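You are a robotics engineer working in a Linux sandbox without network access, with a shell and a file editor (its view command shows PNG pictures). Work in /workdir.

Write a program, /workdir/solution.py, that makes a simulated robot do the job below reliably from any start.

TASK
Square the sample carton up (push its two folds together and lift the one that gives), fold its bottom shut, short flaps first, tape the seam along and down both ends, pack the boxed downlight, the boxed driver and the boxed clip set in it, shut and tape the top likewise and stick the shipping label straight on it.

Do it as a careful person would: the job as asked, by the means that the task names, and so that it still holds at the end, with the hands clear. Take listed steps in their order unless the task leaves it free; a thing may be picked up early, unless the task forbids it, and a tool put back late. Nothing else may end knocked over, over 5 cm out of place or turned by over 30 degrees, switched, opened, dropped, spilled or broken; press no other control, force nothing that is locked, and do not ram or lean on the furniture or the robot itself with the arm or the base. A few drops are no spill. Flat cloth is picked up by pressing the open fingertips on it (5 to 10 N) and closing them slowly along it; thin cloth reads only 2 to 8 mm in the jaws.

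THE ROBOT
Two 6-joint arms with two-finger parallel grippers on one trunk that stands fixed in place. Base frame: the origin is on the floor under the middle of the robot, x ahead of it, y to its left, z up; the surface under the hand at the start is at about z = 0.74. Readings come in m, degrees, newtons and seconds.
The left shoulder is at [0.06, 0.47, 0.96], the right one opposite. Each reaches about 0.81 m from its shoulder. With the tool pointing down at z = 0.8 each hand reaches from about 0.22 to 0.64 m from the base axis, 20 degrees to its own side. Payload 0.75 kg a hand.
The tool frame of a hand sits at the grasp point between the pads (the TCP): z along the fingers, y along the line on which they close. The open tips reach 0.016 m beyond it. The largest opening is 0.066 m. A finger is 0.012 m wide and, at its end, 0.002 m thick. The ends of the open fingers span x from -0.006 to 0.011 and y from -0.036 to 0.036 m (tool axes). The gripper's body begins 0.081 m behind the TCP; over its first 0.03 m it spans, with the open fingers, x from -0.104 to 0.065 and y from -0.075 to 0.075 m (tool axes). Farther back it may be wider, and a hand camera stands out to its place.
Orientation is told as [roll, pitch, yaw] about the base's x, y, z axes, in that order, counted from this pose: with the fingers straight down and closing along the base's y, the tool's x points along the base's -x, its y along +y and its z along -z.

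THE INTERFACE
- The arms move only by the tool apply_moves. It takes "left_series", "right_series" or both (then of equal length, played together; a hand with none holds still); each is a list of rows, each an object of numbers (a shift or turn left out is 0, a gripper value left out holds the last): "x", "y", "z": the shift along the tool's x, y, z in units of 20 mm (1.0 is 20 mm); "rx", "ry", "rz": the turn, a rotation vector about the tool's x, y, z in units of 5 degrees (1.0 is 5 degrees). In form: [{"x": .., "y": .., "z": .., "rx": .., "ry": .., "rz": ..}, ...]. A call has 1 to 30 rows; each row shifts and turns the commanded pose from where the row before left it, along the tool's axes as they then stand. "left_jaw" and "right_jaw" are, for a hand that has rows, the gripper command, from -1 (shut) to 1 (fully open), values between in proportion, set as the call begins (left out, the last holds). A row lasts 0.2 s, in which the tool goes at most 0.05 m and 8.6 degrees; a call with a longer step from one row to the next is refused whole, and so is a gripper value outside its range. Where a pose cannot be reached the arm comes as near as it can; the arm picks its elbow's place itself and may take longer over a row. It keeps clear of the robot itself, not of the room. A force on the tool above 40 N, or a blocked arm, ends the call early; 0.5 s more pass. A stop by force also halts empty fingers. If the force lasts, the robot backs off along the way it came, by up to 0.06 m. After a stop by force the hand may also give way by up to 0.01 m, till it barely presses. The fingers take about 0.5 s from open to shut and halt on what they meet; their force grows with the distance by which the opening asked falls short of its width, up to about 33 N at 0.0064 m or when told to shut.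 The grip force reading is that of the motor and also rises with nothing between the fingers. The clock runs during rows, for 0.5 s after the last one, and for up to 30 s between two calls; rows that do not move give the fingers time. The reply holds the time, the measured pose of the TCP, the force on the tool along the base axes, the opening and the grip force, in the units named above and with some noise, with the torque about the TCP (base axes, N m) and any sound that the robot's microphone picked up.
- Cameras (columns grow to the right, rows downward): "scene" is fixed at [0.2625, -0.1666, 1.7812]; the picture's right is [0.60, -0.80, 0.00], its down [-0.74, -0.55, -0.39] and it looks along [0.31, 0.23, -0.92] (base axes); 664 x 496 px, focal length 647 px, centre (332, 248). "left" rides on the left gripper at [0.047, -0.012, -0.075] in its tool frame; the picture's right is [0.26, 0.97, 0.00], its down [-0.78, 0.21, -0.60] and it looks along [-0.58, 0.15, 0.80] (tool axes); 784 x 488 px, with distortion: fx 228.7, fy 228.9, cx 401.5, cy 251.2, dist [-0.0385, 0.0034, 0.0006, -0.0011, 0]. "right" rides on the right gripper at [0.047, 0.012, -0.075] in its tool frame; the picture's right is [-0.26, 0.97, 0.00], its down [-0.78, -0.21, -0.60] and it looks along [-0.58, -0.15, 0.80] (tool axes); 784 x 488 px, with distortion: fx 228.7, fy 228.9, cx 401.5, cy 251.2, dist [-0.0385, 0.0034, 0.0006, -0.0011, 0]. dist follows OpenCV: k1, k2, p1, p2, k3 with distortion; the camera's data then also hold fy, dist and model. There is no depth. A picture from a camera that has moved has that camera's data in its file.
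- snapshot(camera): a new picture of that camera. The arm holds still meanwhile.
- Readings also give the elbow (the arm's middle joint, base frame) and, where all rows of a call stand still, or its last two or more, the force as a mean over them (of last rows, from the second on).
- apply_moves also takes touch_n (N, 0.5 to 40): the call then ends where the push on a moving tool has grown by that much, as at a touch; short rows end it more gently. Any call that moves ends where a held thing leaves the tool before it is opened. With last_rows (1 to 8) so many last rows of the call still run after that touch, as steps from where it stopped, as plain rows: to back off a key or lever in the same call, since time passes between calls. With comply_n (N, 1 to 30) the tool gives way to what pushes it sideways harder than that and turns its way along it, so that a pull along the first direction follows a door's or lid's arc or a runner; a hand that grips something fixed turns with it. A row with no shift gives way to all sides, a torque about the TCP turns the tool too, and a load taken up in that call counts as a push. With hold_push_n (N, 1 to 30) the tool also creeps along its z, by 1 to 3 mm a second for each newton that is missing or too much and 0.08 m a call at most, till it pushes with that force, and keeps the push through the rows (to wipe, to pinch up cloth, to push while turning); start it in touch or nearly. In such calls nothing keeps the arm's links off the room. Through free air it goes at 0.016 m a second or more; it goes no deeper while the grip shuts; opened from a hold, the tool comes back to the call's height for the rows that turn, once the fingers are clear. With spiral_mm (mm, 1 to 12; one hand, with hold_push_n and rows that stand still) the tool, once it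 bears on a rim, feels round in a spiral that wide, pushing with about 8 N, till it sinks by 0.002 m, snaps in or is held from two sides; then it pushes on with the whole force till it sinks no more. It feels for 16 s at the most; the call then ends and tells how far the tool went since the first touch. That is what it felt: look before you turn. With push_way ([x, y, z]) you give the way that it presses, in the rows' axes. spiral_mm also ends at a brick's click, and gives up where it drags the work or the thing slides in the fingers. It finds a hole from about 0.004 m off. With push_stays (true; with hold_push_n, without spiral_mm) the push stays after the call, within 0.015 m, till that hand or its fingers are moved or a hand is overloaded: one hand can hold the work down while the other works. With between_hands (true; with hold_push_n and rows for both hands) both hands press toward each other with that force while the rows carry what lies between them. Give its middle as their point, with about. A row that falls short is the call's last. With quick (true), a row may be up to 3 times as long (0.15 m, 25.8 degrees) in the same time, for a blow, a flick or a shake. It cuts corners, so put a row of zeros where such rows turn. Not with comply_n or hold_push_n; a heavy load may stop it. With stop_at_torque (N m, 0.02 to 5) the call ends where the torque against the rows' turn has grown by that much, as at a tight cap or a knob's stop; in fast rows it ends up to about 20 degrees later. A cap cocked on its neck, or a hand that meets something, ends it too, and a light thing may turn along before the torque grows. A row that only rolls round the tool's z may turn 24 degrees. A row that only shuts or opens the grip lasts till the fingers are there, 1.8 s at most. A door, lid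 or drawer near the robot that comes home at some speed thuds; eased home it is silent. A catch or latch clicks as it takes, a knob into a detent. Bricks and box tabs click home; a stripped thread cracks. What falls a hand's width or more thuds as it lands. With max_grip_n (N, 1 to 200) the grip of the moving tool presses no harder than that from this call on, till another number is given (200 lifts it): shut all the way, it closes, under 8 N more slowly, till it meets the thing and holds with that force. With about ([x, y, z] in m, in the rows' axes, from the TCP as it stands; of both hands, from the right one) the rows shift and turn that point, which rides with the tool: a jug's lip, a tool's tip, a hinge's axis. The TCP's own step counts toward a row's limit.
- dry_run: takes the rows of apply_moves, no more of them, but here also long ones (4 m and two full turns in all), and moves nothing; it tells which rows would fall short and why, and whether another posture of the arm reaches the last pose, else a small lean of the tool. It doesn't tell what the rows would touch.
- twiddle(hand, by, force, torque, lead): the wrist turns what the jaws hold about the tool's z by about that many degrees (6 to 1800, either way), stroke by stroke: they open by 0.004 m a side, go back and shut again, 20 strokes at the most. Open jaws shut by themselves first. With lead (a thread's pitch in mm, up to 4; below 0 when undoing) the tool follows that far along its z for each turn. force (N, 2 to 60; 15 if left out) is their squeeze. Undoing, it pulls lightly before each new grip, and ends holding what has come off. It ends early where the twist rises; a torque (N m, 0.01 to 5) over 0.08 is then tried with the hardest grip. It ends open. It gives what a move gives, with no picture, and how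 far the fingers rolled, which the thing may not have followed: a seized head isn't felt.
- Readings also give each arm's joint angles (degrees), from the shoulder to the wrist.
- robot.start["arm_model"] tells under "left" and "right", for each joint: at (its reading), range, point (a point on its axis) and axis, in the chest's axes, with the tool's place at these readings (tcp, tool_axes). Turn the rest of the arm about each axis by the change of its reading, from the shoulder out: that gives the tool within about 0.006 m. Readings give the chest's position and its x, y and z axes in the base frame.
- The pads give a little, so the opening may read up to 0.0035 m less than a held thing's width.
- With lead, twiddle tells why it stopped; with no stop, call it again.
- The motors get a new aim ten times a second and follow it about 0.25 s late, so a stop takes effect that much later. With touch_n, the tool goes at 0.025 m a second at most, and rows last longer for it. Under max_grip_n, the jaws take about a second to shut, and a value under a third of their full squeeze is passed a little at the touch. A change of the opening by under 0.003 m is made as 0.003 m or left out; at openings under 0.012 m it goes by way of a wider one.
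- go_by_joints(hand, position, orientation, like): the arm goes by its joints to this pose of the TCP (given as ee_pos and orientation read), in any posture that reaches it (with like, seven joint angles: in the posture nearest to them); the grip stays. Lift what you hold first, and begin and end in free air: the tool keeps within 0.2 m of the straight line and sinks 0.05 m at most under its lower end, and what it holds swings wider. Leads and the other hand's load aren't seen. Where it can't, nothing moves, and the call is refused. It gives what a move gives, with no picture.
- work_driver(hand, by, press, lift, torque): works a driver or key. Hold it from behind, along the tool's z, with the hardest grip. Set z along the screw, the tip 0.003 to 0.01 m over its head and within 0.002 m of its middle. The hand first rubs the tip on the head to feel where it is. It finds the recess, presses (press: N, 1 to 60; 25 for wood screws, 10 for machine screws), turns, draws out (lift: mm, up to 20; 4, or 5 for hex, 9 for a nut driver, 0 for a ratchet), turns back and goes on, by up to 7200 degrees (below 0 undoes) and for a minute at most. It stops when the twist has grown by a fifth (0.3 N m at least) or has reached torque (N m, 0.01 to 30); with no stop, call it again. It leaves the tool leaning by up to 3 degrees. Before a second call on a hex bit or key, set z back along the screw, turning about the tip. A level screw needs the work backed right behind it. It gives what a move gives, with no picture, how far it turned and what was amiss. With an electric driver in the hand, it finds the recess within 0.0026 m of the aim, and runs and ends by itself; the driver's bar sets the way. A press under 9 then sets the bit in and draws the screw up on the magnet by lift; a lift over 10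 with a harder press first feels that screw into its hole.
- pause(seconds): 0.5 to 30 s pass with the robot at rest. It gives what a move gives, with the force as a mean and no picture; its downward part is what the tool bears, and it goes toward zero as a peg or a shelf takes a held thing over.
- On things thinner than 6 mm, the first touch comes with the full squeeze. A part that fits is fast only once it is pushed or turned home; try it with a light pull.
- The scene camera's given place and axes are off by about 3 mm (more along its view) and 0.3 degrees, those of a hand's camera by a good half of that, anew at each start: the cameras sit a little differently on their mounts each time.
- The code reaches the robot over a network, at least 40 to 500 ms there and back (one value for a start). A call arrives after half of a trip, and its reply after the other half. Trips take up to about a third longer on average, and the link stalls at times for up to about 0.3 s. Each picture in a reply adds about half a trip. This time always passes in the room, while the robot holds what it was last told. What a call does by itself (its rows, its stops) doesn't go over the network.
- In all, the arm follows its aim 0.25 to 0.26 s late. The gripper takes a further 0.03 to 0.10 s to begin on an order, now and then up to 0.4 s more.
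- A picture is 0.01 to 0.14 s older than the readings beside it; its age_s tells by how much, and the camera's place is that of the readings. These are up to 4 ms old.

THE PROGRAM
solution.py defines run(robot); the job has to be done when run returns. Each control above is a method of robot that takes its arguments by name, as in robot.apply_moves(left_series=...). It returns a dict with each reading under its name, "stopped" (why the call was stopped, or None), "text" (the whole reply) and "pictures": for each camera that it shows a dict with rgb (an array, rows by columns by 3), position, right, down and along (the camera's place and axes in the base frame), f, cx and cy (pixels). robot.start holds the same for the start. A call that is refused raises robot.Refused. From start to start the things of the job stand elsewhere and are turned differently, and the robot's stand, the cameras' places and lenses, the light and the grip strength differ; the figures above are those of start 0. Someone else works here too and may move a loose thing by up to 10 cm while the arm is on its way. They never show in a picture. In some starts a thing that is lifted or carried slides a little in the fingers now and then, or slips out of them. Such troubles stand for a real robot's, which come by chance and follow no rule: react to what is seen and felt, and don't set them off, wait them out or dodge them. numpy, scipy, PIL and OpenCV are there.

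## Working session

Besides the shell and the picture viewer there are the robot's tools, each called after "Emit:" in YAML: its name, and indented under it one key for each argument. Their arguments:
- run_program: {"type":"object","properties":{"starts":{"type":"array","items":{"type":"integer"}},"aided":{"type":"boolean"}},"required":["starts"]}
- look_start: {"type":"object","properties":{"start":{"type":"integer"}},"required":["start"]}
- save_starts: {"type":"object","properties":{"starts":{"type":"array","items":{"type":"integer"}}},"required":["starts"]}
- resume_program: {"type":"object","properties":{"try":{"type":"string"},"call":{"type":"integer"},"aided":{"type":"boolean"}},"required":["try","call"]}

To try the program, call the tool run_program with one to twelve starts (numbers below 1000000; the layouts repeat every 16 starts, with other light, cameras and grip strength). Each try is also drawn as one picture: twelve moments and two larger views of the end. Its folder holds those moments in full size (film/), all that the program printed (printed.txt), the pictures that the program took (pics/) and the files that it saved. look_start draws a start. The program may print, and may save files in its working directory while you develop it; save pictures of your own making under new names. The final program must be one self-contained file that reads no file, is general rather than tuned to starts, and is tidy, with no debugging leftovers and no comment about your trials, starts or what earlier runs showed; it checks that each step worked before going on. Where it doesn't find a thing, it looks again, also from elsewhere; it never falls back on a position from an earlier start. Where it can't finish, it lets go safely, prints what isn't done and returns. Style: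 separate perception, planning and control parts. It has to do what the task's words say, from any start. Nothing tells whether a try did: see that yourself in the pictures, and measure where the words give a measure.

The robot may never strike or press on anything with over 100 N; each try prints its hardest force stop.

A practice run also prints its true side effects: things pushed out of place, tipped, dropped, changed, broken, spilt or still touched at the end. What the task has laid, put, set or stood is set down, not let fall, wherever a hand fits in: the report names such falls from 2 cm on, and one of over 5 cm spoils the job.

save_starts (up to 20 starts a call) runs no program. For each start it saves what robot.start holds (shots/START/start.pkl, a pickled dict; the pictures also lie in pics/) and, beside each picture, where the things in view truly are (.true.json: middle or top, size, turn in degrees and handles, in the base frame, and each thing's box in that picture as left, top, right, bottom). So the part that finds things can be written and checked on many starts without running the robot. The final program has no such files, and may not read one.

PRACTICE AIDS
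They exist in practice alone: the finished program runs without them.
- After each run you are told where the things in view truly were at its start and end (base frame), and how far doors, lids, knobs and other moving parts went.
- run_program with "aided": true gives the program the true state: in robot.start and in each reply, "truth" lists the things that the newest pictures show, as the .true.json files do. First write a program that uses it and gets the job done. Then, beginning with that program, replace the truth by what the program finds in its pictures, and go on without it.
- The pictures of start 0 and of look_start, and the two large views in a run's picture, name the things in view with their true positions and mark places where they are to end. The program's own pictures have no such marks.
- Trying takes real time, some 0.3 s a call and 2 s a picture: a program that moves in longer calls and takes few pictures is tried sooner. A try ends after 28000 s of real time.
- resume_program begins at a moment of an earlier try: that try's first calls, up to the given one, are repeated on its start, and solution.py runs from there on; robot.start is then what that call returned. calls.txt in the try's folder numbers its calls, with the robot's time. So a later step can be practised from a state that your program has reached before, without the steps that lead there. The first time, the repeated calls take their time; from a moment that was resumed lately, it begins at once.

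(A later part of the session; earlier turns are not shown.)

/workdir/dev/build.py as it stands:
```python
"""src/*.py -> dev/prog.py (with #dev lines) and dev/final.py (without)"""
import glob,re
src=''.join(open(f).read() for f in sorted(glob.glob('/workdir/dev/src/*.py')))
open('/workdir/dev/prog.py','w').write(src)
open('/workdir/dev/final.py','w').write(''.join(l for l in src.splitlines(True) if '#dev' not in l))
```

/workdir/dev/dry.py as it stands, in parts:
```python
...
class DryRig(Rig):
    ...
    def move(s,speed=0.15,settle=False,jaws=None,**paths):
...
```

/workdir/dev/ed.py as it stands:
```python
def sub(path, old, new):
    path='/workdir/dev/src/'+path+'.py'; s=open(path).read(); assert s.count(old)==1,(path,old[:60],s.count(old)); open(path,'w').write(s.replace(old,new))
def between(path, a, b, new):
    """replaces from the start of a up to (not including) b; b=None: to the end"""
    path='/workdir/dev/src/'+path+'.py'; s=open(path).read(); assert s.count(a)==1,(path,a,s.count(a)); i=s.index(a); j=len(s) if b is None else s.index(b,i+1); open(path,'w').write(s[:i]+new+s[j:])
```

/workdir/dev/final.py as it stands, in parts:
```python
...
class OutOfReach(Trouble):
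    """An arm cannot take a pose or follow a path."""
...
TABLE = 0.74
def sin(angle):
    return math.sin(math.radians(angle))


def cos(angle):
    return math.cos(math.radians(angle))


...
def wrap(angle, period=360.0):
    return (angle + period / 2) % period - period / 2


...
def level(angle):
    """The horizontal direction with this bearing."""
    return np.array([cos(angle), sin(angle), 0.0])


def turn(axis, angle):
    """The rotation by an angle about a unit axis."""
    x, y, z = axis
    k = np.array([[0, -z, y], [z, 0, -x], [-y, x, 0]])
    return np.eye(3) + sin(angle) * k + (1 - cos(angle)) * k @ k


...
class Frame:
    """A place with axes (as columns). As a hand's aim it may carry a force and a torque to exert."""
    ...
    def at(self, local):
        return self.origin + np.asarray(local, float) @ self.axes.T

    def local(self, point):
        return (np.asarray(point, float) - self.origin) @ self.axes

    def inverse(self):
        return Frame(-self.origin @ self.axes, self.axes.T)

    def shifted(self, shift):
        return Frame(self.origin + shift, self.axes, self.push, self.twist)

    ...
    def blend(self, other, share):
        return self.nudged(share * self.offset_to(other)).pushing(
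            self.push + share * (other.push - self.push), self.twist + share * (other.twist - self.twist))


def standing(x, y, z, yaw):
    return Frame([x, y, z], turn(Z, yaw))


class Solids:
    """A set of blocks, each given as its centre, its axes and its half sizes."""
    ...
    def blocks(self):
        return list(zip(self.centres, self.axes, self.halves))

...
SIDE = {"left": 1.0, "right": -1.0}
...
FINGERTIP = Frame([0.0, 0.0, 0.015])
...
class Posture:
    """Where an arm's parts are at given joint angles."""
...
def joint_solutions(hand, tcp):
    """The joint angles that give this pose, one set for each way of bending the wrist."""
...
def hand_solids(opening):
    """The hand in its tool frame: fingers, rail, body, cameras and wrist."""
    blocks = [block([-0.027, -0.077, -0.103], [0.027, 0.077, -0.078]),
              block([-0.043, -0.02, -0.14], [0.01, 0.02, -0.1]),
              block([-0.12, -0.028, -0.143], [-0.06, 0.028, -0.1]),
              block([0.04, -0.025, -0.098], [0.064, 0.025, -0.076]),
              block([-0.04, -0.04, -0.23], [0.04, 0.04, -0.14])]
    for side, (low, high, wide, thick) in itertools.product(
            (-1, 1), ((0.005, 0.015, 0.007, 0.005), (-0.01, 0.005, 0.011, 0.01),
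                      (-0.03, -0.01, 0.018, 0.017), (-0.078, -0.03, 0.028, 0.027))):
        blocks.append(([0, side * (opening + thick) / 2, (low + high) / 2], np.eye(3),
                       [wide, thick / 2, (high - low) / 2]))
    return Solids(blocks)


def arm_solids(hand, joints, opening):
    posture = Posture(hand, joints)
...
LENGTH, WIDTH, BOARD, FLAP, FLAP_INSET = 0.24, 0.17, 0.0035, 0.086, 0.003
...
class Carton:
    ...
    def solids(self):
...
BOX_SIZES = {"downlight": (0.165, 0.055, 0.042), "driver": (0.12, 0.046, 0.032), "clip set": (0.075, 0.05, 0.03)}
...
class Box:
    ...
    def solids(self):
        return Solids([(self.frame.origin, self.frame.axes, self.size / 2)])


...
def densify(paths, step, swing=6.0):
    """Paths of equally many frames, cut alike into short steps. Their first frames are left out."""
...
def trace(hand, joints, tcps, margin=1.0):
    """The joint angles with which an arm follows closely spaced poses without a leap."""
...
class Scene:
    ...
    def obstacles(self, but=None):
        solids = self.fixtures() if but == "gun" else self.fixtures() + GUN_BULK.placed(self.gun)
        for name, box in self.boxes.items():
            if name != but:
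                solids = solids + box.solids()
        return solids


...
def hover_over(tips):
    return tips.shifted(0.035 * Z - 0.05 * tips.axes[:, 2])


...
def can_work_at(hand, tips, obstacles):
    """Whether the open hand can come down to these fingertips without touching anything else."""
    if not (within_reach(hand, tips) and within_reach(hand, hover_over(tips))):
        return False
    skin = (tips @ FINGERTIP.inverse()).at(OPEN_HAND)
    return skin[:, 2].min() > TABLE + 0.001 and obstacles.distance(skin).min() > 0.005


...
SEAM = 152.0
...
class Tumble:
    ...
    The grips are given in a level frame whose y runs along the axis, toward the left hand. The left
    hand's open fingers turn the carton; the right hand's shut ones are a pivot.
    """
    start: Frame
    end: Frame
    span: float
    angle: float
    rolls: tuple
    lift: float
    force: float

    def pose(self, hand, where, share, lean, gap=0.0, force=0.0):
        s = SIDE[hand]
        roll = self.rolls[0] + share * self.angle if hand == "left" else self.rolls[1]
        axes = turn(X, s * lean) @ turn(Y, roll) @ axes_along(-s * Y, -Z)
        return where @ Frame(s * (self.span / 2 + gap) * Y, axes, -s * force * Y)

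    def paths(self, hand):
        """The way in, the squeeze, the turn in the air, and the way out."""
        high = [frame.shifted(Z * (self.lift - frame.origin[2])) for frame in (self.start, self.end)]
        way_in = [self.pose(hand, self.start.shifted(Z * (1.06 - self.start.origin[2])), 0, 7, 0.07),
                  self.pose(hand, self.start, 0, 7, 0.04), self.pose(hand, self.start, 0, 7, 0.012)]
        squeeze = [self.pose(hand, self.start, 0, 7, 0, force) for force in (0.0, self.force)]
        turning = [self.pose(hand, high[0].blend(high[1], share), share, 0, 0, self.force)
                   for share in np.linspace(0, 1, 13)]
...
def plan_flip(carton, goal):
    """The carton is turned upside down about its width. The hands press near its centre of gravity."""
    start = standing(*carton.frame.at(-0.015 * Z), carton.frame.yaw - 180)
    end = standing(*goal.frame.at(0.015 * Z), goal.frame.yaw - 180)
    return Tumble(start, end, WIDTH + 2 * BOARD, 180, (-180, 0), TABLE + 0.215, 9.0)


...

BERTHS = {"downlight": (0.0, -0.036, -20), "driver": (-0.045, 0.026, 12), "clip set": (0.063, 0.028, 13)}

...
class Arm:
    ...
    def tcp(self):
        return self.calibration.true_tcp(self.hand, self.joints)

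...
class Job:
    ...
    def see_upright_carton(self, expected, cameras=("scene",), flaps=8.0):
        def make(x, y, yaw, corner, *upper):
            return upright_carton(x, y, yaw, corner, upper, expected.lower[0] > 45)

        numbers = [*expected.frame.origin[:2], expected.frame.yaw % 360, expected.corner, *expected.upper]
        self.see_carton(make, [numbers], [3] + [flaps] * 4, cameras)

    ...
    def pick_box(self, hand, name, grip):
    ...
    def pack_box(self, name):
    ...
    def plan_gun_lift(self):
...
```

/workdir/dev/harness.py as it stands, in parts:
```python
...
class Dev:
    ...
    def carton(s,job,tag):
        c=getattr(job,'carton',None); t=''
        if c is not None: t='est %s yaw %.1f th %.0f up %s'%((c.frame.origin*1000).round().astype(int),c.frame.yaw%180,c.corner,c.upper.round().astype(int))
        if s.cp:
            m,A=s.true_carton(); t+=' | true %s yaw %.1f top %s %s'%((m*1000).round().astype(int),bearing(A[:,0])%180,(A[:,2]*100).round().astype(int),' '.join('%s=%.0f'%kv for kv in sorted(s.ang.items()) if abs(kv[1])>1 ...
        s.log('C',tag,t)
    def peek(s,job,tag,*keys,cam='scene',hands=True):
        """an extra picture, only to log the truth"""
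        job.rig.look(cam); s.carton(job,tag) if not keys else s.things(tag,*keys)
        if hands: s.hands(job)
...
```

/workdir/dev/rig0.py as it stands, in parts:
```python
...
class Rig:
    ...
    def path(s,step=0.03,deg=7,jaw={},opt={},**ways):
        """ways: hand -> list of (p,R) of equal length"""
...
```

```bash
cd /workdir && cat dev/harness.py dev/dry.py dev/dry_more.py; cat /tmp/p.py
```

```text
"""Development harness: logs, truth, and job state at step boundaries (for resume_program)."""
import sys,os,pickle,glob,time,traceback,builtins
sys.path.insert(0,'/workdir/dev')
import numpy as np, prog, cmodel
from prog import *
np.set_printoptions(suppress=True,linewidth=220,precision=1)
class Robot:
    def __init__(s,robot,dev): s._r,s._d=robot,dev; s.start=robot.start; s.Refused=robot.Refused
    def __getattr__(s,n):
        f=getattr(s._r,n); d=s._d
        def call(**k):
            d.calls+=1
            try: r=f(**k)
            except s.Refused as e: d.log('REFUSED',n,str(e)[:300]); raise
            d.last=r
            if 'time_s' in r: d.time=r['time_s']
            if r.get('truth') and r.get('pictures'): d.merge(r['truth'])
            if r.get('heard'): d.log('HEARD',r['heard'])
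            if r.get('stopped'): d.log('STOPPED',r['stopped'][:300])
            odd=[l for l in r['text'].split('\n') if not any(w in l.split(':')[0] for w in ('time_s','ee_pos','orientation','force','torque','opening','joint','elbow','chest','heard','stopped'))]
            if odd and n!='snapshot': d.log('TEXT',n,' | '.join(odd)[:400])
            return r
        return call
class Dev:
    def __init__(s): s.calls=0; s.time=0; s.ang={}; s.known={}; s.cp=None; s.views=[]; s.moves=[]; s.gauge=np.zeros(3)
    def log(s,*a):
        with open('log.txt','a') as f: builtins.print('%d/%.0f'%(s.calls,s.time),*a,file=f)
    def merge(s,truth):
        old=s.known.get('sample carton'); s.known.update({t['name']:t for t in truth}); cp=cmodel.cpose(truth,s.ang); new=s.known.get('sample carton')
        if cp is None and s.cp and old and new is not old: cp=(np.array(new['centre']),turn(Z,new.get('yaw',0)-old.get('yaw',0))@s.cp[1],-1)
        s.cp=cp or s.cp
    def saw(s,rig,view):
        s.views.append(dict(call=s.calls,camera=view.camera,truth=s.last.get('truth'),ang=dict(s.ang),cp=s.cp,arms={h:(a.joints,a.opening) for h,a in rig.arms.items()}))
        view.call=s.calls
        if view.camera in HANDS: a=rig.arms[view.camera]; s.moves.append((a.hand,a.led,a.joints,a.heading,a.planned,norm(a.push)+norm(a.twist)+a.weight,-s.calls,np.r_[a.force,a.torque]))
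    def moved(s,rig,arms,settle):
        for a in arms: s.moves.append((a.hand,a.led,a.joints,a.heading,a.planned,norm(a.push)+norm(a.twist)+a.weight,s.calls,np.r_[a.force,a.torque]))
    def true_carton(s):
        """middle, axes (length, width, toward top)"""
        o,R,_=s.cp; th=s.ang.get('th',2); return o+R@np.array([0,-0.085*cos(th),0.00175+0.085*sin(th)]),np.column_stack([R[:,1],R[:,2],R[:,0]])
    def carton(s,job,tag):
        c=getattr(job,'carton',None); t=''
        if c is not None: t='est %s yaw %.1f th %.0f up %s'%((c.frame.origin*1000).round().astype(int),c.frame.yaw%180,c.corner,c.upper.round().astype(int))
        if s.cp:
            m,A=s.true_carton(); t+=' | true %s yaw %.1f top %s %s'%((m*1000).round().astype(int),bearing(A[:,0])%180,(A[:,2]*100).round().astype(int),' '.join('%s=%.0f'%kv for kv in sorted(s.ang.items()) if abs(kv[1])>1.5))
        s.log('C',tag,t)
    def peek(s,job,tag,*keys,cam='scene',hands=True):
        """an extra picture, only to log the truth"""
        job.rig.look(cam); s.carton(job,tag) if not keys else s.things(tag,*keys)
        if hands: s.hands(job)
    def hands(s,job,tag=''):
        s.log('   ',tag,*['%s %s miss %s F %s op %.0f q %s |'%(h[0],(a.pose.origin*1000).round().astype(int),(a.aim.offset_to(a.pose)*[1e3,1e3,1e3,1,1,1]).round().astype(int),a.force.round().astype(int),a.opening*1000,a.joints.round().astype(int)) for h,a in job.rig.arms.items() if norm(a.planned-PARKED)>5])
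    def springs(s,a):
        P=Posture(a.hand,a.joints); t=-P.jacobian(P.tcp.origin).T@np.r_[a.force,a.torque]; d=a.led-a.joints-a.springs(a.joints,ZERO,ZERO)
        s.log('   K',a.hand[0],'F',a.force,'tau',t,'dq',d,'K',(t/np.radians(d)).round())
    def gun(s,job,tag,cams=('scene',)):
        """true roller and true in-hand turn against what the program believes, in the carton's frame"""
        for c in cams: job.rig.look(c)
        a=job.right; t=s.known['red tape gun']; G=a.pose@Frame(-ROLLER); c=np.array(t['centre']); d=unit(np.array(t['handles'][0])-c); w=np.degrees(cross(unit(G.axes@[-0.094,-0.017,0]),d))
        R=spin(w)@G.axes; m,A=s.true_carton(); F=standing(*m,job.carton.frame.yaw+wrap(bearing(A[:,0])-job.carton.frame.yaw,180)); E=job.carton.frame
        s.log('G',tag,'true',(1000*(F.local(c+R@ROLLER)-LID*Z)).round().astype(int),'est',(1000*(E.local(a.pose.origin)-LID*Z)).round().astype(int),'aim',(1000*(E.local(a.aim.origin)-LID*Z)).round().astype(int),'turn',w@G.axes,'F',(a.force@E.axes).round().astype(int),'tw %.2f op %.1f'%(a.torque@a.tcp.axes[:,2],a.opening*1000),'box',(m*1000).round().astype(int),'%.0f'%F.yaw,'q',a.joints.round().astype(int))
    def things(s,tag,*keys):
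        s.log('T',tag,*['%s %s yaw %s tilt %s'%(n,(np.array(t.get('centre',t.get('top')))*1000).round().astype(int),t.get('yaw'),t.get('tilt')) for n,t in s.known.items() if any(k in n for k in keys)])
    def key(s,r): return np.r_[r['time_s'],r['left_ee_pos'],r['right_ee_pos']]
    def mark(s,job,index,name):
        job.rig.call('pause',seconds=0.5); robot=job.rig.robot; job.rig.robot=None
        pickle.dump((job,index,{k:v for k,v in s.__dict__.items() if k not in('last','views','moves')}),open('/workdir/dev/state/%s.pkl'%'_'.join('%.4f'%v for v in s.key(s.last)),'wb'))
        job.rig.robot=robot; s.log('=== MARK before',name)
    def resume(s,start):
        best=None
        for f in sorted(glob.glob('/workdir/dev/state/*.pkl'),key=os.path.getmtime):
            d=np.abs(np.array([float(v) for v in os.path.basename(f)[:-4].split('_')])-s.key(start)); e=d[0]/1.0+d[1:].max()/0.002
            if d[0]<5 and (best is None or e<=best[0]+0.02): best=(e,f)
        job,index,d=pickle.load(open(best[1],'rb')); s.__dict__.update(d); s.log('RESUMED %.2f'%best[0]); return job,index
def run(robot,until=None,extra=None,skip=False):
    dev=prog.DEV=Dev(); t0=time.time(); wrapped=Robot(robot,dev)
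    if robot.start.get('truth'): dev.merge(robot.start['truth'])
    if robot.start['time_s']>0: job,index=dev.resume(robot.start); job.rig.robot=wrapped
    else: job,index=Job(wrapped),0
    first=index
    try:
        while not skip and index<len(job.steps()):
            step=job.steps()[index]
            if step.__name__==until: break
            step(); index+=1
            dev.mark(job,index,job.steps()[index].__name__ if index<len(job.steps()) else 'end')
        if extra: extra(job,dev,lambda name:dev.mark(job,index,name))
    except Exception: dev.log('EXC',''.join(traceback.format_exc().splitlines(True)[-9:]))
    job.rig.robot=None
    pickle.dump(dict(job=job,views=dev.views,moves=dev.moves),open('dev.pkl','wb'))
    dev.log('END real %.0f s'%(time.time()-t0))
"""Runs the job with a perfect robot and expected states: checks reach, joint limits and clearance on the 16 layouts."""
import sys; sys.path.insert(0,'/workdir/dev')
from prog import *
import prog,json,glob,pickle,cmodel,traceback,time
np.set_printoptions(suppress=True,linewidth=220,precision=2)
class Quiet:
    def __getattr__(s,n): return lambda *a,**k:None
    def log(s,*a): s.__dict__.setdefault('lines',[]).append(' '.join(map(str,a)))
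def layout(k):
    T=json.load(open('/workdir/dev/layouts.json'))[str(k)]; c=T['sample carton']; yaw=c['yaw']+180
    flat=np.r_[np.array(c['centre'][:2])-level(yaw)[:2]*0.085,yaw]
    g=T['red tape gun']; l=T['shipping label']; f=T['leaflet']; front={0:.28,12:.28,6:.23,15:.23}.get(k,.18)+0.008
    return flat,Scene(front,{7:.4,6:.45}.get(k,.5),standing(*f['centre'][:2],TABLE,f['yaw']+90)@Frame([-0.092,0,0]),standing(*l['centre'],l['yaw']+90),lying_gun(*g['centre'][:2],g['yaw']),{n:lying_box(BOX_SIZES[n],*T['boxed '+n]['centre'][:2],T['boxed '+n]['yaw']) for n in BOX_SIZES})
SHUT=hand_solids(0.0).skin(0.015)
class DryRig(Rig):
    def __init__(s):
        s.calibration=Calibration(); s.heard=[]; s.at_rest=True; s.time=0; r={}
        for h in HANDS:
            t=Posture(h,PARKED).tcp; r.update({h+'_ee_pos':t.origin,h+'_orientation':Rotation.from_matrix(t.axes@DOWN).as_euler('xyz',degrees=True),h+'_joint angles':np.insert(PARKED,2,0),h+'_opening':WIDEST,h+'_wrist_force':ZERO,h+'_ft_torque':ZERO})
        s.arms={h:Arm(h,s.calibration,r) for h in HANDS}; s.left,s.right=s.arms.values(); s.worst={}; s.holding={}
    def call(s,name,**k):
        for a in s.arms.values():
            a.joints=a.planned
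            if a.hand+'_jaw' in k: a.opening=(k[a.hand+'_jaw']+1)/2*WIDEST
        s.time+=k.get('seconds',0.5)+0.2*len(k.get('left_series',k.get('right_series',[])))
        return {'stopped':None}
    def grip(s,hand,opening,most=None):
        a=s.arms[hand]; a.opening=opening; s.holding.pop(hand,None)
        if opening<0.01:
            tip=(a.tcp@FINGERTIP).origin[None]; sc=s.job.scene
            for n,b in sc.boxes.items():
                if b.solids().distance(tip)[0]<0.003: a.opening=b.size[1]; s.holding[hand]=n
            if GUN_HANDLE.placed(sc.gun).distance(tip)[0]<0.012: a.opening=0.019; s.holding[hand]='gun'
            if hand not in s.holding and a.opening==0: a.opening=0.002
        return a.opening
    def look(s,c): return None
    def note(s,key,value,limit):
        if value<limit and value<s.worst.get(key,(9,))[0]: s.worst[key]=(value,[f.name+':%d'%f.lineno for f in traceback.extract_stack() if f.filename.endswith('prog.py') and f.name not in('move','settle')][-1])
    def move(s,speed=0.15,settle=False,jaws=None,**paths):
        arms=[s.arms[h] for h in paths]; dense=densify([[a.aim]+list(paths[a.hand]) for a in arms],0.02); sc=s.job.scene
        C={a.hand:a.course(f) for a,f in zip(arms,dense)}
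        for i in range(len(dense[0])):
            q={h:C[h][i] if h in C else s.arms[h].planned for h in HANDS}; op={h:(jaws or {}).get(h,s.arms[h].opening) for h in HANDS}
            sk={h:Posture(h,q[h]).tcp.at(OPEN_HAND if op[h]>0.03 else SHUT) for h in HANDS}
            for h in C:
                s.note(h[0]+' joint',joint_margin(q[h])/1000,0.004); s.note(h[0]+' sing',abs(q[h][4])/1000,0.006)
                body=sk[h][(OPEN_HAND if op[h]>0.03 else SHUT)[:,2]<-0.025]; s.note(h[0]+' table',body[:,2].min()-TABLE,0.008)
                s.note(h[0]+' fixt',sc.fixtures().distance(body).min(),0.012)
                tip=(Posture(h,q[h]).tcp@FINGERTIP).origin[None]
                for n,S in [('gun',GUN_BULK.placed(sc.gun))]+[(n,b.solids()) for n,b in sc.boxes.items()]:
                    if s.holding.get(h)!=n and n not in s.holding.values() and not (op[h]>0.03 and S.distance(tip)[0]<0.05): s.note(h[0]+' '+n,S.distance(sk[h]).min(),0.006)
                if s.watch_carton: s.note(h[0]+' carton',s.job.carton.solids().distance(body).min(),0.004)
            s.held(q,sk,op)
            if norm(sk['left'][0]-sk['right'][0])<0.45: s.note('hands',arm_solids('left',q['left'],op['left']).distance(sk['right']).min(),0.015)
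        Rig.move(s,speed,False,jaws,**paths)
class DryJob(Job):
    def __init__(s,k):
        s.rig=DryRig(); s.rig.job=s; s.rig.watch_carton=False; s.left,s.right=s.rig.left,s.rig.right; s.flat,s.scene=layout(k); s.carton=flat_carton(*s.flat); s.extra_init()
    def extra_init(s): pass
    def learn_arms(s): pass
    def see_flat_carton(s): return np.r_[s.carton.frame.origin[:2],s.carton.frame.yaw]
    def see_carton(s,make,guesses,*a,**k): s.carton=make(*guesses[0])
    def see_lying_carton(s,corners): g=s.carton.ground; s.carton=lying_carton(*g.origin[:2],g.yaw+90,28 if s.carton.corner<10 else 90)
    def see_box(s,name,*a,**k): return s.scene.boxes[name]
    def transfer(s,hand,name,grip,spot): s.notes.append('%s:%s'%(hand[0],name[:3])); Job.transfer(s,hand,name,grip,spot)
    def approach(s,*a,**k):
        s.rig.watch_carton=True; Job.approach(s,*a,**k); s.rig.watch_carton=False
exec(open('/workdir/dev/dry_more.py').read())
if __name__=='__main__':
    only=sys.argv[2].split(',') if len(sys.argv)>2 else None
    for k in (range(16) if len(sys.argv)<2 or sys.argv[1]=='all' else map(int,sys.argv[1].split(','))):
        prog.DEV=Quiet(); job=DryJob(k); job.notes=[]; out=''; t0=time.time()
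        for step in job.steps():
            job.rig.worst={}; prog.DEV.lines=[]
            try: step()
            except Trouble as e: out+='\n    FAIL %s: %s %s %s'%(step.__name__,e,[f.name+':%d'%f.lineno for f in traceback.extract_tb(e.__traceback__)][1:4],prog.DEV.lines[-2:]); break
            finally:
                if job.rig.worst and (only is None or step.__name__ in only): out+='\n    '+step.__name__+': '+', '.join('%s %.0f (%s)'%(n,v*1000,w) for n,(v,w) in job.rig.worst.items())
        print(k,'work',job.work*1000,' '.join(job.notes),'%.0fs/%.0fs'%(job.rig.time,time.time()-t0),out)
import os
GUN_SKIN=GUN_BULK.skin(0.015); HANG=eval(os.environ.get('HANG','[(-6,1,0),(0,9,5),(0,12,-20)]'))
def see_held_gun(s):
    r,d,p=HANG[min(s.pries,2)]; G=GUN_GRIP.origin
    s.hang=np.array([0.007*s.pries,0,0,r,d,p]); s.right.tool=gun_as_tool(s.hang)
def see_gun(s): s.pries=0; return s.scene.gun
def tape_wall(s,end):
    a,b=WALL_STOPS[end][::2]
    F=s.carton.frame; s.see_held_gun(); s.rig.move(right=[F@on_wall(end,a,gap=0.006),F@on_wall(end,a,14,4.5),F@on_wall(end,b,17,4.5),F@on_wall(end,b,5,gap=0.01)]); s.pries+=1; s.see_held_gun()
DryJob.seat_gun=lambda s:None
DryJob.see_held_gun,DryJob.see_gun,DryJob.tape_wall=see_held_gun,see_gun,tape_wall
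def held(s,q,sk,op):
    if s.holding.get('right')=='gun' and s.right.weight and s.right.tool is not FINGERTIP:
        sc=s.job.scene; P=(Posture('right',q['right']).tcp@s.right.tool@Frame(-ROLLER)).at(GUN_SKIN)
        s.note('G fixt',sc.obstacles(but='gun').distance(P).min(),0.012); s.note('G left',arm_solids('left',q['left'],op['left']).distance(P).min(),0.015)
        if norm(P.mean(0)[:2]-s.job.carton.frame.origin[:2])>0.36 or 1: s.note('r carton',s.job.carton.solids().distance(sk['right']).min(),0.01)
DryRig.held=held
_pack=Job.pack_box
def pack_box(s,name):
    s.rig.watch_carton=True; _ap=s.approach; s.approach=lambda *a,**k:Job.approach(s,*a,**k); _pack(s,name); s.rig.watch_carton=False; del s.approach
DryJob.pack_box=pack_box
FROM=os.environ.get('SKIP')
if FROM: DryJob.tape_seam=lambda s:(s.rig.move(left=[s.left.aim.pushing().shifted(0.06*Z)]),s.park('left'))
from prog import *
np.set_printoptions(suppress=True,linewidth=220,precision=0)
for cx in (0.36,0.378):
  C=upright_carton(cx,0.03,180,closed_below=True)
  for name,size in BOX_SIZES.items():
    skin=hand_solids(size[1]+0.008).skin(0.01)
    for back,turned in ((0,0),(0,180)):
      out=[]
      for pitch in (0,7,-7,14,-14,21,-21,28,-28):
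        tips=berth(C,name,turned)@box_grip(size,back,pitch); B=-C.frame.local((tips@FINGERTIP.inverse()).at(skin)); B=B[-B[:,2]+C.frame.origin[2]<TABLE+.2]
        ends=0.12-np.abs(B[:,0]).max()
        if ends>0.012:
            S=[joint_solutions('left',t@FINGERTIP.inverse()) for t in (tips,over_carton(tips))]
            out.append('p%d ends %.0f y %.0f..%.0f q%s %s'%(pitch,ends*1e3,B[:,1].min()*1e3,B[:,1].max()*1e3,*[s[0][2:] if s else None for s in S]))
      print(cx,name,turned,' | '.join(out[:3]))
```

```bash
cd /workdir && cat > /tmp/e.py <<'EOF'
from ed import *
sub('44_plan_carton','''    lift: float
    force: float

    def pose(self, hand, where, share, lean, gap=0.0, force=0.0):
        s = SIDE[hand]
        roll = self.rolls[0] + share * self.angle if hand == "left" else self.rolls[1]
''','''    lift: float
    force: float
    pivot_lean: float = 0.0

    def pose(self, hand, where, share, lean, gap=0.0, force=0.0):
        s = SIDE[hand]
        roll = self.rolls[0] + share * self.angle if hand == "left" else self.rolls[1]
        lean = lean if hand == "left" else max(lean, self.pivot_lean)
''')
sub('44_plan_carton','TABLE + 0.215, 9.0)','TABLE + 0.215, 9.0, 14.0)')
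sub('42_plan_room','''    return Solids(blocks)


def box_grip''','''    blocks.append((np.r_[work, TABLE] + 0.15 * level(SEAM - 90), turn(Z, SEAM - 90), [0.15, 0.045, 0.1]))
    return Solids(blocks)


def box_grip''')
sub('48_plan_packing','"driver": (-0.045, 0.026, 12), "clip set": (0.063, 0.028, 13)','"driver": (-0.045, 0.022, 12), "clip set": (0.063, 0.023, 13)')
EOF
./py /tmp/e.py && python3 dev/build.py && cat > solution.py <<'EOF'
import sys; sys.path.insert(0,'/workdir/dev')
import harness
def run(robot): harness.run(robot)
EOF
./py /tmp/p.py; cat dev/logs.sh
```

```text
0.36 downlight 0 p-7 ends 14 y -79..77 q[84.  9. 35. 50.] [68.  6. 65. 56.] | p-14 ends 29 y -81..77 q[87. -4. 28. 64.] [73. -2. 59. 62.]
0.36 downlight 180 p-7 ends 14 y -79..77 q[  73.   23.   51. -143.] [  55.   18.   79. -132.] | p-14 ends 29 y -81..77 q[  67.   27.   60. -147.] [  47.   24.   88. -133.]
0.36 driver 0 p7 ends 22 y -77..80 q[65. -0. 77. 59.] [ 42.  -0. 111.  59.] | p14 ends 12 y -77..82 q[60.  5. 83. 57.] [ 34.   6. 118.  60.]
0.36 driver 180 p-28 ends 19 y -76..84 q[  47.   15.   97. -126.] None
0.36 clip set 0 
0.36 clip set 180 p14 ends 15 y -77..81 q[  57.  -20.   71. -118.] [  28.  -19.  105. -130.] | p21 ends 17 y -77..82 q[  64.  -27.   65. -112.] [  43.  -25.   94. -127.]
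0.378 downlight 0 p-7 ends 14 y -79..77 q[80. 10. 37. 49.] [64.  6. 67. 54.] | p-14 ends 29 y -81..77 q[84. -2. 30. 61.] [69. -1. 60. 59.]
0.378 downlight 180 p-7 ends 14 y -79..77 q[  69.   23.   54. -144.] [  50.   18.   82. -132.] | p-14 ends 29 y -81..77 q[  62.   27.   63. -147.] [  40.   24.   91. -133.]
0.378 driver 0 p7 ends 22 y -77..80 q[61. -1. 79. 58.] [ 35.  -1. 114.  58.] | p14 ends 12 y -77..82 q[55.  5. 86. 55.] [ 22.   6. 123.  59.]
0.378 driver 180 p-28 ends 19 y -76..84 q[  40.   15.  101. -127.] None
0.378 clip set 0 
0.378 clip set 180 p14 ends 15 y -77..81 q[  52.  -20.   73. -121.] None | p21 ends 17 y -77..82 q[  59.  -27.   66. -115.] [  36.  -25.   96. -129.]
#!/bin/bash
# logs.sh RUN [grep-pattern] [width]
for d in $(ls -d /workdir/runs/${1}*); do echo "## $(basename $d)"; grep -E "${2:-.}" $d/log.txt | sed -E 's/np.float64//g; s/ +/ /g; s/\[ /[/g; s/ \]/]/g; s#/workdir/dev/##g' | cut -c1-${3:-230}; done
```

Emit:
resume_program:
  try: "073_start11"
  call: 377
  aided: true

```text
start 11: the program ran to its end; ended at 940 s after 103 calls; force stops 0; side effects: order clips is still touched; boxed driver was let fall 2 cm into its place; picture: runs/074_start11/film.png
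truly, at the start (base frame, m): sample carton middle [0.378, 0.009, 0.742], turned -102.0 degrees; boxed downlight middle [0.495, 0.324, 0.761], turned -60.0 degrees; sample carton inside top [0.334, 0.018, 0.828], turned -102.0 degrees; boxed driver middle [0.305, 0.422, 0.756], turned 6.0 degrees; boxed clip set middle [0.321, 0.292, 0.755], turned -37.0 degrees; shipping label middle [0.66, -0.255, 0.815], turned -91.0 degrees; sample carton back wall middle [0.343, -0.158, 0.752], turned to 178.0 degrees (shut 90.0, open 0.0); sample carton back bottom flap middle [0.251, -0.138, 0.752], turned to 0.0 degrees (shut 90.0, open 0.0); sample carton left wall middle [0.385, 0.043, 0.749], turned to 2.0 degrees (shut 90.0, open 0.0); sample carton back top flap middle [0.434, -0.177, 0.752], turned to 0.0 degrees (shut 90.0, open 0.0); sample carton front bottom flap middle [0.286, 0.028, 0.742], turned to 0.0 degrees (shut 90.0, open 0.0); sample carton left bottom flap middle [0.297, 0.062, 0.749], turned to 0.0 degrees (shut 90.0, open 0.0); sample carton front top flap middle [0.469, -0.011, 0.742], turned to 0.0 degrees (shut 90.0, open 0.0); sample carton left top flap middle [0.473, 0.024, 0.749], turned to 0.0 degrees (shut 90.0, open 0.0); leaflet middle [0.727, 0.136, 0.873], turned -86.0 degrees; red tape gun middle [0.428, -0.428, 0.769], turned -16.0 degrees
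truly, at the end (base frame, m): sample carton middle [0.359, -0.064, 0.792], turned 180.0 degrees; boxed downlight middle [0.356, -0.026, 0.768], turned -178.0 degrees; sample carton inside top [0.36, 0.023, 0.748], turned 180.0 degrees; boxed driver middle [0.311, 0.051, 0.763], turned 0.0 degrees; boxed clip set middle [0.304, 0.336, 0.984], turned 0.0 degrees; shipping label middle [0.66, -0.255, 0.815], turned -91.0 degrees; sample carton back top flap middle [0.355, 0.111, 0.886], turned to -1.4 degrees (shut 90.0, open 0.0); sample carton back wall middle [0.355, 0.11, 0.792], turned to 91.8 degrees (shut 90.0, open 0.0); sample carton right top flap middle [0.235, 0.023, 0.882], turned to 0.0 degrees (shut 90.0, open 0.0); sample carton back bottom flap middle [0.355, 0.067, 0.742], turned to 90.1 degrees (shut 90.0, open 0.0); sample carton left top flap middle [0.479, 0.023, 0.882], turned to -0.0 degrees (shut 90.0, open 0.0); sample carton right wall middle [0.235, 0.024, 0.792], turned to 88.2 degrees (shut 90.0, open 0.0); red tape gun middle [0.422, -0.415, 0.769], turned -6.0 degrees; sample carton right bottom flap middle [0.278, 0.025, 0.745], turned to 89.8 degrees (shut 90.0, open 0.0); sample carton left wall middle [0.479, 0.023, 0.792], turned to 88.2 degrees (shut 90.0, open 0.0); sample carton front top flap middle [0.359, -0.063, 0.886], turned to 0.7 degrees (shut 90.0, open 0.0)
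truly, parts that move: sample carton back wall turns from 90 (shut) to 0 (open) degrees: 178 at the start, 91.6 to 178 on the way, 91.8 at the end; sample carton back bottom flap turns from 90 (shut) to 0 (open) degrees: 0 at the start, 0 to 90.4 on the way, 90.1 at the end; sample carton left wall turns from 90 (shut) to 0 (open) degrees: 2 at the start, 2 to 88.4 on the way, 88.2 at the end; sample carton back top flap turns from 90 (shut) to 0 (open) degrees: 0 at the start, -2.6 to 0 on the way, -1.4 at the end; sample carton front bottom flap turns from 90 (shut) to 0 (open) degrees: 0 at the start, 0 to 90.4 on the way, 90.1 at the end; sample carton left bottom flap turns from 90 (shut) to 0 (open) degrees: 0 at the start, 0 to 93.6 on the way, 89.8 at the end; sample carton front top flap turns from 90 (shut) to 0 (open) degrees: 0 at the start, 0 to 1.5 on the way, 0.7 at the end; sample carton left top flap turns from 90 (shut) to 0 (open) degrees: 0 at the start, 0 to 0 on the way, -0 at the end
```

```bash
cd /workdir && dev/logs.sh 074 . 260
```

```text
## 074_start11
377/760 RESUMED 1.40
378/760 C seen 116/121 doubt [0.3 0.3 0.2 0.3] est [392 -40 876] yaw 152.5 th 92 up [90 90 90 90] | true [387 -43 876] yaw 151.7 top [0 0 -100] bb=90 bt=-2 fb=90 lb=94 rb=94 th=88
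392/785 C tumble 0 est [392 -40 876] yaw 152.5 th 92 up [90 90 90 90] | true [387 -42 876] yaw 152.2 top [0 0 -100] bb=90 fb=90 lb=94 rb=94 th=88
392/785 l [438 49 859] miss [0 1 -3 0 0 0] F [5 -3 -4] op 66 q [26 59 67 -97 -87 -131] | r [346 -129 861] miss [1 1 0 0 0 0] F [-2 -1 3] op 0 q [39 25 142 -24 -63 7] |
395/789 C tumble 1 est [392 -40 876] yaw 152.5 th 92 up [90 90 90 90] | true [388 -41 877] yaw 152.2 top [0 0 -100] bb=90 fb=90 lb=94 rb=94 th=88
395/789 l [434 41 859] miss [1 3 -2 0 1 0] F [7 10 -3] op 66 q [27 59 68 -96 -86 -130] | r [352 -119 862] miss [1 -1 0 0 0 0] F [-8 -11 -1] op 0 q [40 26 140 -24 -62 8] |
399/803 C tumble 2 est [392 -40 876] yaw 152.5 th 92 up [90 90 90 90] | true [356 28 794] yaw 179.7 top [0 2 100] bb=90 fb=90 lb=90 rb=91 th=88
399/803 l [362 119 812] miss [2 1 3 -1 0 0] F [-3 12 5] op 66 q [25 46 120 -68 -78 9] | r [362 -61 807] miss [2 -2 -2 0 0 -1] F [-2 -12 2] op 0 q [33 43 115 -62 -63 22] |
402/812 C tumble 3 est [392 -40 876] yaw 152.5 th 92 up [90 90 90 90] | true [355 29 792] yaw 179.7 top [0 0 100] bb=90 fb=90 lb=90 rb=91 th=88
402/812 l [359 207 1064] miss [-1 -1 4 0 0 0] F [2 -1 -2] op 66 q [10 -1 126 -91 -79 51] | r [361 -148 1061] miss [1 0 1 0 0 0] F [-1 0 -3] op 0 q [20 0 119 -92 -64 65] |
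408/824 C seen 104/119 doubt [0.6 0.3 0.2 0.3] est [360 30 794] yaw 179.8 th 88 up [0 1 2 -1] | true [355 29 792] yaw 179.7 top [0 0 100] bb=90 fb=90 lb=90 rb=91 th=88
409/825 === MARK before pack
413/831 T est [498. 326. 761.] 121 boxed downlight [495 324 761] yaw -60.0 tilt 0
420/842 at downlight l [498 326 756] miss [-1 1 -2 0 0 0] F [3 -1 -2] op 66 q [14 33 103 17 35 -63] |
422/845 has downlight l [490 335 835] miss [-3 0 -6 0 1 0] F [-1 0 -6] op 55 q [13 22 103 14 47 -60] |
425/848 C seen 103/121 doubt [0.6 0.3 0.2 0.3] est [360 30 794] yaw 179.8 th 88 up [1 1 2 -1] | true [355 29 792] yaw 179.7 top [0 0 100] bb=90 fb=90 lb=90 rb=91 th=88
427/856 over l [358 -7 975] miss [0 0 0 0 0 0] F [-6 8 -4] op 55 q [50 39 48 23 88 -138] |
430/860 C entering est [360 30 794] yaw 179.8 th 88 up [1 1 2 -1] | true [355 28 792] yaw 179.7 top [0 0 100] bb=90 fb=90 lb=90 rb=91 th=88
430/860 l [358 -8 898] miss [0 -1 -1 0 0 0] F [0 -1 0] op 55 q [50 41 60 25 75 -144] |
434/865 C in est [360 30 794] yaw 179.8 th 88 up [1 1 2 -1] | true [355 29 792] yaw 179.7 top [0 0 100] bb=90 fb=90 lb=90 rb=90 th=88
434/865 l [359 -8 775] miss [0 0 2 0 0 0] F [1 1 5] op 55 q [50 50 68 27 60 -151] |
438/873 T packed boxed downlight [352 -8 768] yaw 175.0 tilt 0
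443/879 T est [307. 423. 756.] 6 boxed driver [305 422 756] yaw 6.0 tilt 0
448/887 at driver l [305 423 748] miss [0 0 0 0 0 0] F [4 -1 -2] op 65 q [9 16 138 4 33 8] |
450/890 has driver l [312 423 832] miss [0 0 -1 0 0 0] F [0 0 -4] op 45 q [9 2 133 2 52 10] |
453/894 C seen 107/119 doubt [0.6 0.3 0.2 0.4] est [360 30 794] yaw 179.8 th 88 up [1 0 1 -1] | true [355 28 792] yaw 179.7 top [0 0 100] bb=90 fb=90 lb=90 rb=90 th=88
454/898 over l [313 54 975] miss [-1 0 0 0 0 0] F [-5 9 -3] op 45 q [59 40 44 0 110 55] |
457/902 C entering est [360 30 794] yaw 179.8 th 88 up [1 0 1 -1] | true [355 29 792] yaw 179.7 top [0 0 100] bb=90 fb=90 lb=90 rb=90 th=88
457/902 l [314 53 885] miss [0 -1 0 0 0 0] F [0 0 0] op 45 q [59 41 59 0 93 55] |
461/907 C in est [360 30 794] yaw 179.8 th 88 up [1 0 1 -1] | true [356 27 792] yaw 179.7 top [0 0 100] bb=90 fb=90 lb=90 rb=90 th=88
461/907 l [315 50 788] miss [2 -3 28 -1 -1 0] F [-6 13 32] op 45 q [59 48 66 0 79 55] |
465/915 T packed boxed driver [311 51 763] yaw 0.0 tilt 0
470/925 T est [321. 340. 755.] -180 boxed clip set [318 339 755] yaw 0.0 tilt 0
475/933 at clip set l [323 338 747] miss [0 -2 0 0 0 0] F [-4 1 2] op 66 q [32 15 143 -35 12 -119] |
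477/936 has clip set l [310 339 831] miss [-1 -2 1 0 0 0] F [0 0 -4] op 48 q [34 -4 143 -14 31 -139] |
480/940 C seen 101/114 doubt [0.7 0.3 0.2 0.4] est [362 25 794] yaw 179.9 th 88 up [1 1 2 -2] | true [357 23 792] yaw 179.7 top [0 0 100] bb=90 fb=90 lb=90 rb=90 th=88
480/940 EXC File "prog.py", line 1649, in move
 courses = [arm.course(frames) for arm, frames in zip(arms, dense)]
 ~~~~~~~~~~^^^^^^^^
 File "prog.py", line 1549, in course
 return [joints - offsets for joints in trace(self.hand, start + offsets, tcps, margin)]
 ~~~~~^^^^^^^^^^^^^^^^^^^^^^^^^^^^^^^^^^^^^^^^^^
 File "prog.py", line 964, in trace
 raise OutOfReach(f"the {hand} arm's joints cannot follow at {np.round(tcp.origin, 2)}: {joints.round()}")
prog.OutOfReach: the left arm's joints cannot follow at [0.4 0.1 1.]: [56. 52. 23. -20. 107. -131.]
480/940 END real 85 s
```

View /workdir/runs/074_start11/film.png

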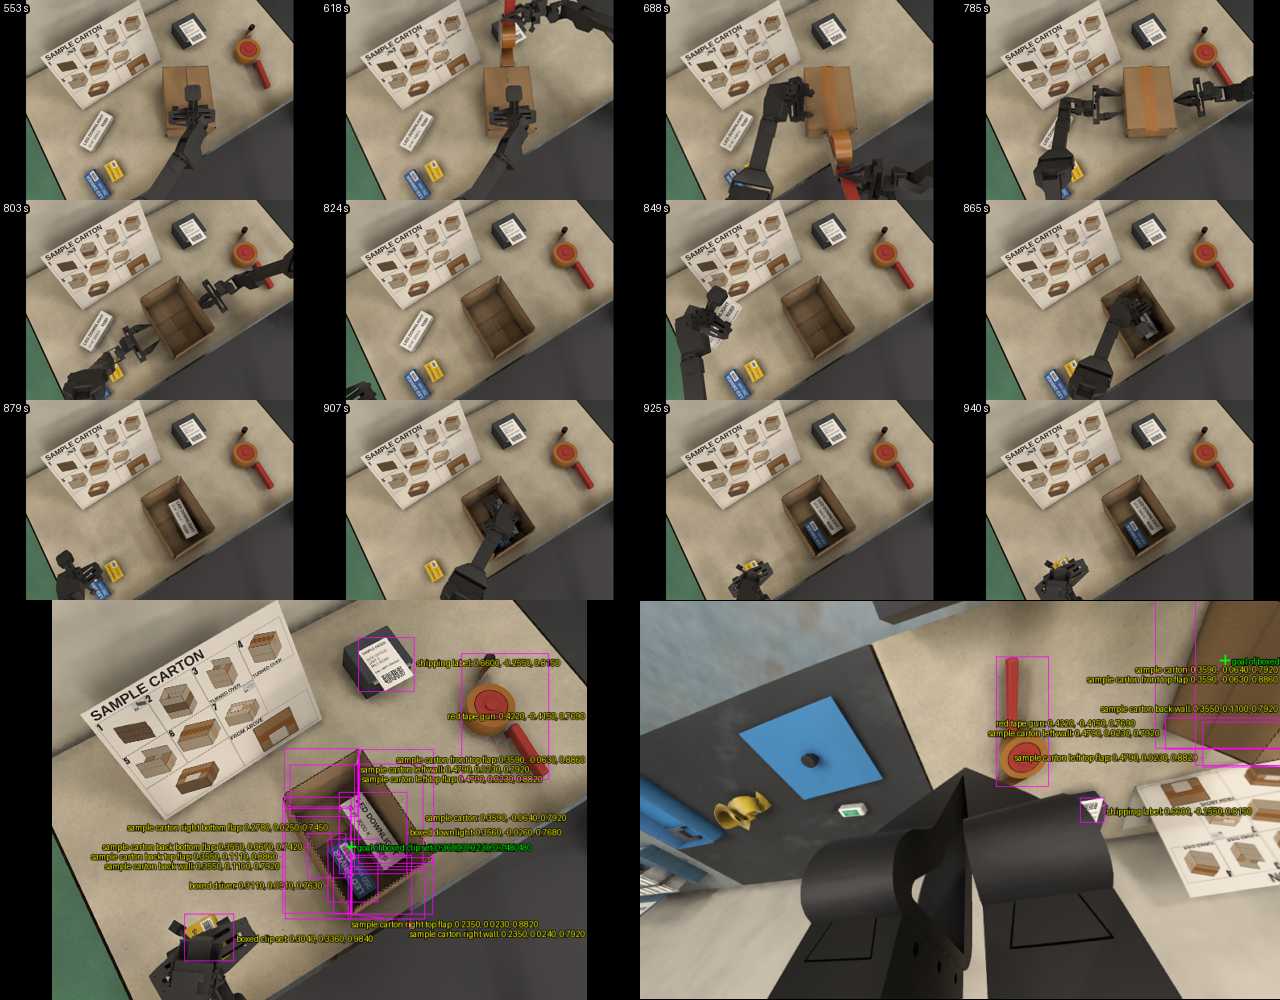

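```bash
cd /workdir && cat > dev/src/48_plan_packing.py <<'EOF'


# ======================================================================================
# Planning: packing. The hand is nearly as wide as the carton, so it leans to keep its body in the middle.
# ======================================================================================

BERTHS = {"downlight": (0.0, -0.036, -20), "driver": (-0.045, 0.02, 9), "clip set": (0.063, 0.022, 10)}


def carton_floor(carton):
    return standing(*carton.frame.origin[:2], TABLE + 2 * BOARD, wrap(carton.frame.yaw, 180))


def berth(carton, name, turned=0):
    """The frame of a box as it is set down on the carton's floor, tilted with the hand."""
    x, y, tilt = BERTHS[name]
    _, width, height = BOX_SIZES[name]
    return carton_floor(carton) @ Frame([x, y, (width * abs(sin(tilt)) + height * cos(tilt)) / 2],
                                        turn(X, tilt) @ turn(Z, turned))


def over_carton(tips):
    return tips.shifted(Z * (TABLE + 0.235 - tips.origin[2]))


def plan_way_in(carton, tips):
    """From over the rim down to fingertips near the floor. The hand's body passes the flaps in the middle."""
    floor = carton_floor(carton)
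    aside = floor.axes[:, 1] * floor.local(tips.at([0, 0, -0.105]))[1]
    high = over_carton(tips.shifted(-aside))
    return [high.turned(turn(floor.axes[:, 0], -10 * (tips.axes[:, 2] @ floor.axes[:, 1] > 0))),
            tips.shifted(0.125 * Z - aside), tips.shifted(0.055 * Z), tips]


def plan_packing(box, name, carton, obstacles):
    """The grip on a box, and its turn in the carton, that leave the left hand the most room in there."""
    floor, skin = carton_floor(carton), hand_solids(box.size[1] + 0.008).skin(0.015)

    def room(choice):
        body = floor.local((berth(carton, name, choice[1]) @ choice[0] @ FINGERTIP.inverse()).at(skin))
        return min(LENGTH / 2 - np.abs(body[body[:, 2] < 0.195, 0]).max(), 0.016)

    choices = [(box_grip(box.size, back, pitch, along=along), turned)
               for along in (0, 0.12, -0.12) for pitch in (0, 7, -7, 14, -14, 21, -21, 28, -28)
               for back in (False, True) for turned in (0, 180)]
    for grip, turned in sorted(choices, key=lambda choice: -round(room(choice), 3)):
        start, way_in = box.frame @ grip, plan_way_in(carton, berth(carton, name, turned) @ grip)
        if (room((grip, turned)) > 0.009 and can_work_at("left", start, obstacles) and can_carry(
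                "left", [hover_over(start)] + carrying("left", over_carton(hover_over(start)), way_in[0]) + way_in)):
            return grip, turned
    return None


def plan_shoving(carton, tips):
    """After the downlight is set down at these fingertips: the shut ones come down beside it, and push it
    to the wall, which makes room for the other boxes."""
    floor = carton_floor(carton)
    tips = floor.inverse() @ tips
    return [floor @ Frame([tips.origin[0], y, z], turn(X, tilt - BERTHS["downlight"][2]) @ tips.axes)
            for y, z, tilt in ((-0.02, 0.07, -12), (0.014, 0.06, 5), (0.014, 0.012, 5), (-0.026, 0.012, -16),
                               (-0.015, 0.014, -10))]
EOF
cat > /tmp/e.py <<'EOF'
from ed import *
between('42_plan_room','def can_carry(hand, path):',None,'''def carrying(hand, start, end):
    """A straight path for the fingertips, on which the hand turns the way round that its joints allow."""
    ends = [joint_solutions(hand, tips @ FINGERTIP.inverse()) for tips in (start, end)]
    if not all(ends):
        return [start, end]
    return [Frame(start.blend(end, share).origin, Posture(hand, ends[0][0] + share * (ends[1][0] - ends[0][0])).tcp.axes)
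            for share in np.linspace(0, 1, 5)]


def can_carry(hand, path):
    """Whether the fingertips can follow a path without running a joint into its stop."""
    path = [tips @ FINGERTIP.inverse() for tips in path]
    try:
        trace(hand, joint_solutions(hand, path[0])[0], densify([path], 0.05, 12)[0], 3.0)
    except OutOfReach:
        return False
    return True
''')
between('60_job','    def pack_box(self, name):','    def plan_gun_lift(self):','''    def pack_box(self, name):
        rig, box = self.rig, self.scene.boxes[name]
        plan = plan_packing(box, name, self.carton, self.scene.obstacles(but=name) + self.carton.solids())
        if plan is None:
            raise OutOfReach(f"the {name} cannot be taken so that it goes into the carton")
        grip, turned = plan
        self.pick_box("left", name, grip)
        rig.move(left=[over_carton(self.left.aim)])
        self.see_upright_carton(self.carton, flaps=3.0)
        way_in = plan_way_in(self.carton, berth(self.carton, name, turned) @ grip)
        rig.move(left=carrying("left", self.left.aim, way_in[0]))
        rig.move(left=way_in[1:2], speed=0.06, settle=True)
        DEV.peek(self, "entering")  #dev
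        rig.move(left=way_in[2:], speed=0.04)
        DEV.peek(self, "in")  #dev
        rig.grip("left", box.size[1] + 0.007)
        rig.move(left=way_in[2:3], speed=0.05)
        DEV.peek(self, "set", name)  #dev
        if name == "downlight":
            shove = plan_shoving(self.carton, way_in[-1])
            rig.move(left=shove[:1], speed=0.05)
            rig.move(left=shove[1:], speed=0.04, jaws={"left": 0.0})
            DEV.peek(self, "shoved", name)  #dev
            way_in = plan_way_in(self.carton, shove[-1])
        rig.move(left=way_in[1::-1], speed=0.08)
        del self.scene.boxes[name]
        DEV.peek(self, "packed", "boxed", hands=False)  #dev

''')
EOF
./py /tmp/e.py && python3 dev/build.py && SKIP=1 ./py dev/dry.py all turn_over,pack 2>&1 | cut -c1-330
```

```text
0 work [418. -40.] l:dow l:dri l:cli 496s/9s 
    pack: l carton -1 (pack_box:2115), l joint 1 (pack_box:2126)
1 work [385. -40.] l:dri l:cli 478s/7s 
    pack: l carton -1 (pack_box:2115)
2 work [385. -40.] l:dow l:cli r:dri l:dri 506s/8s 
    pack: l carton -1 (pack_box:2115)
3 work [385. -40.] l:dri 460s/7s 
    pack: l carton 1 (pack_box:2115), l fixt 11 (pick_box:1951)
4 work [385. -40.] l:dow l:dri 477s/7s 
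    pack: l carton -1 (pack_box:2115)
5 work [385. -20.] l:dow 372s/7s 
    FAIL pack: the downlight cannot be taken so that it goes into the carton ['pack:2100', 'pack_box:20', 'pack_box:2106'] []
6 work [385. -40.] l:dow l:dri l:cli 489s/8s 
    pack: l carton -1 (pack_box:2115)
7 work [385. -40.] l:dow l:dri l:cli 494s/8s 
    pack: l carton -1 (pack_box:2115), l fixt 5 (pick_box:1951)
8 work [385. -40.] l:dri 458s/8s 
    pack: l carton -1 (pack_box:2115)
9 work [385. -40.] l:dow l:cli 391s/6s 
    FAIL pack: the downlight cannot be taken so that it goes into the carton ['pack:2100', 'pack_box:20', 'pack_box:2106'] []
10 work [385. -40.] l:dow l:dri 471s/8s 
    pack: l carton -1 (pack_box:2115)
11 work [385. -40.] l:cli 460s/8s 
    turn_over: l downlight 5 (tumble:2032)
    pack: l carton -1 (pack_box:2115)
12 work [418. -40.] l:dri l:dow 492s/8s 
    pack: l carton -1 (pack_box:2115)
13 work [385. -40.] l:dow l:dri l:cli 491s/8s 
    pack: l carton -1 (pack_box:2115)
14 work [385. -40.] l:dow l:dri 473s/8s 
    pack: l carton -1 (pack_box:2115)
15 work [385. -40.] l:dri l:cli 479s/8s 
    pack: l carton -1 (pack_box:2115)
```

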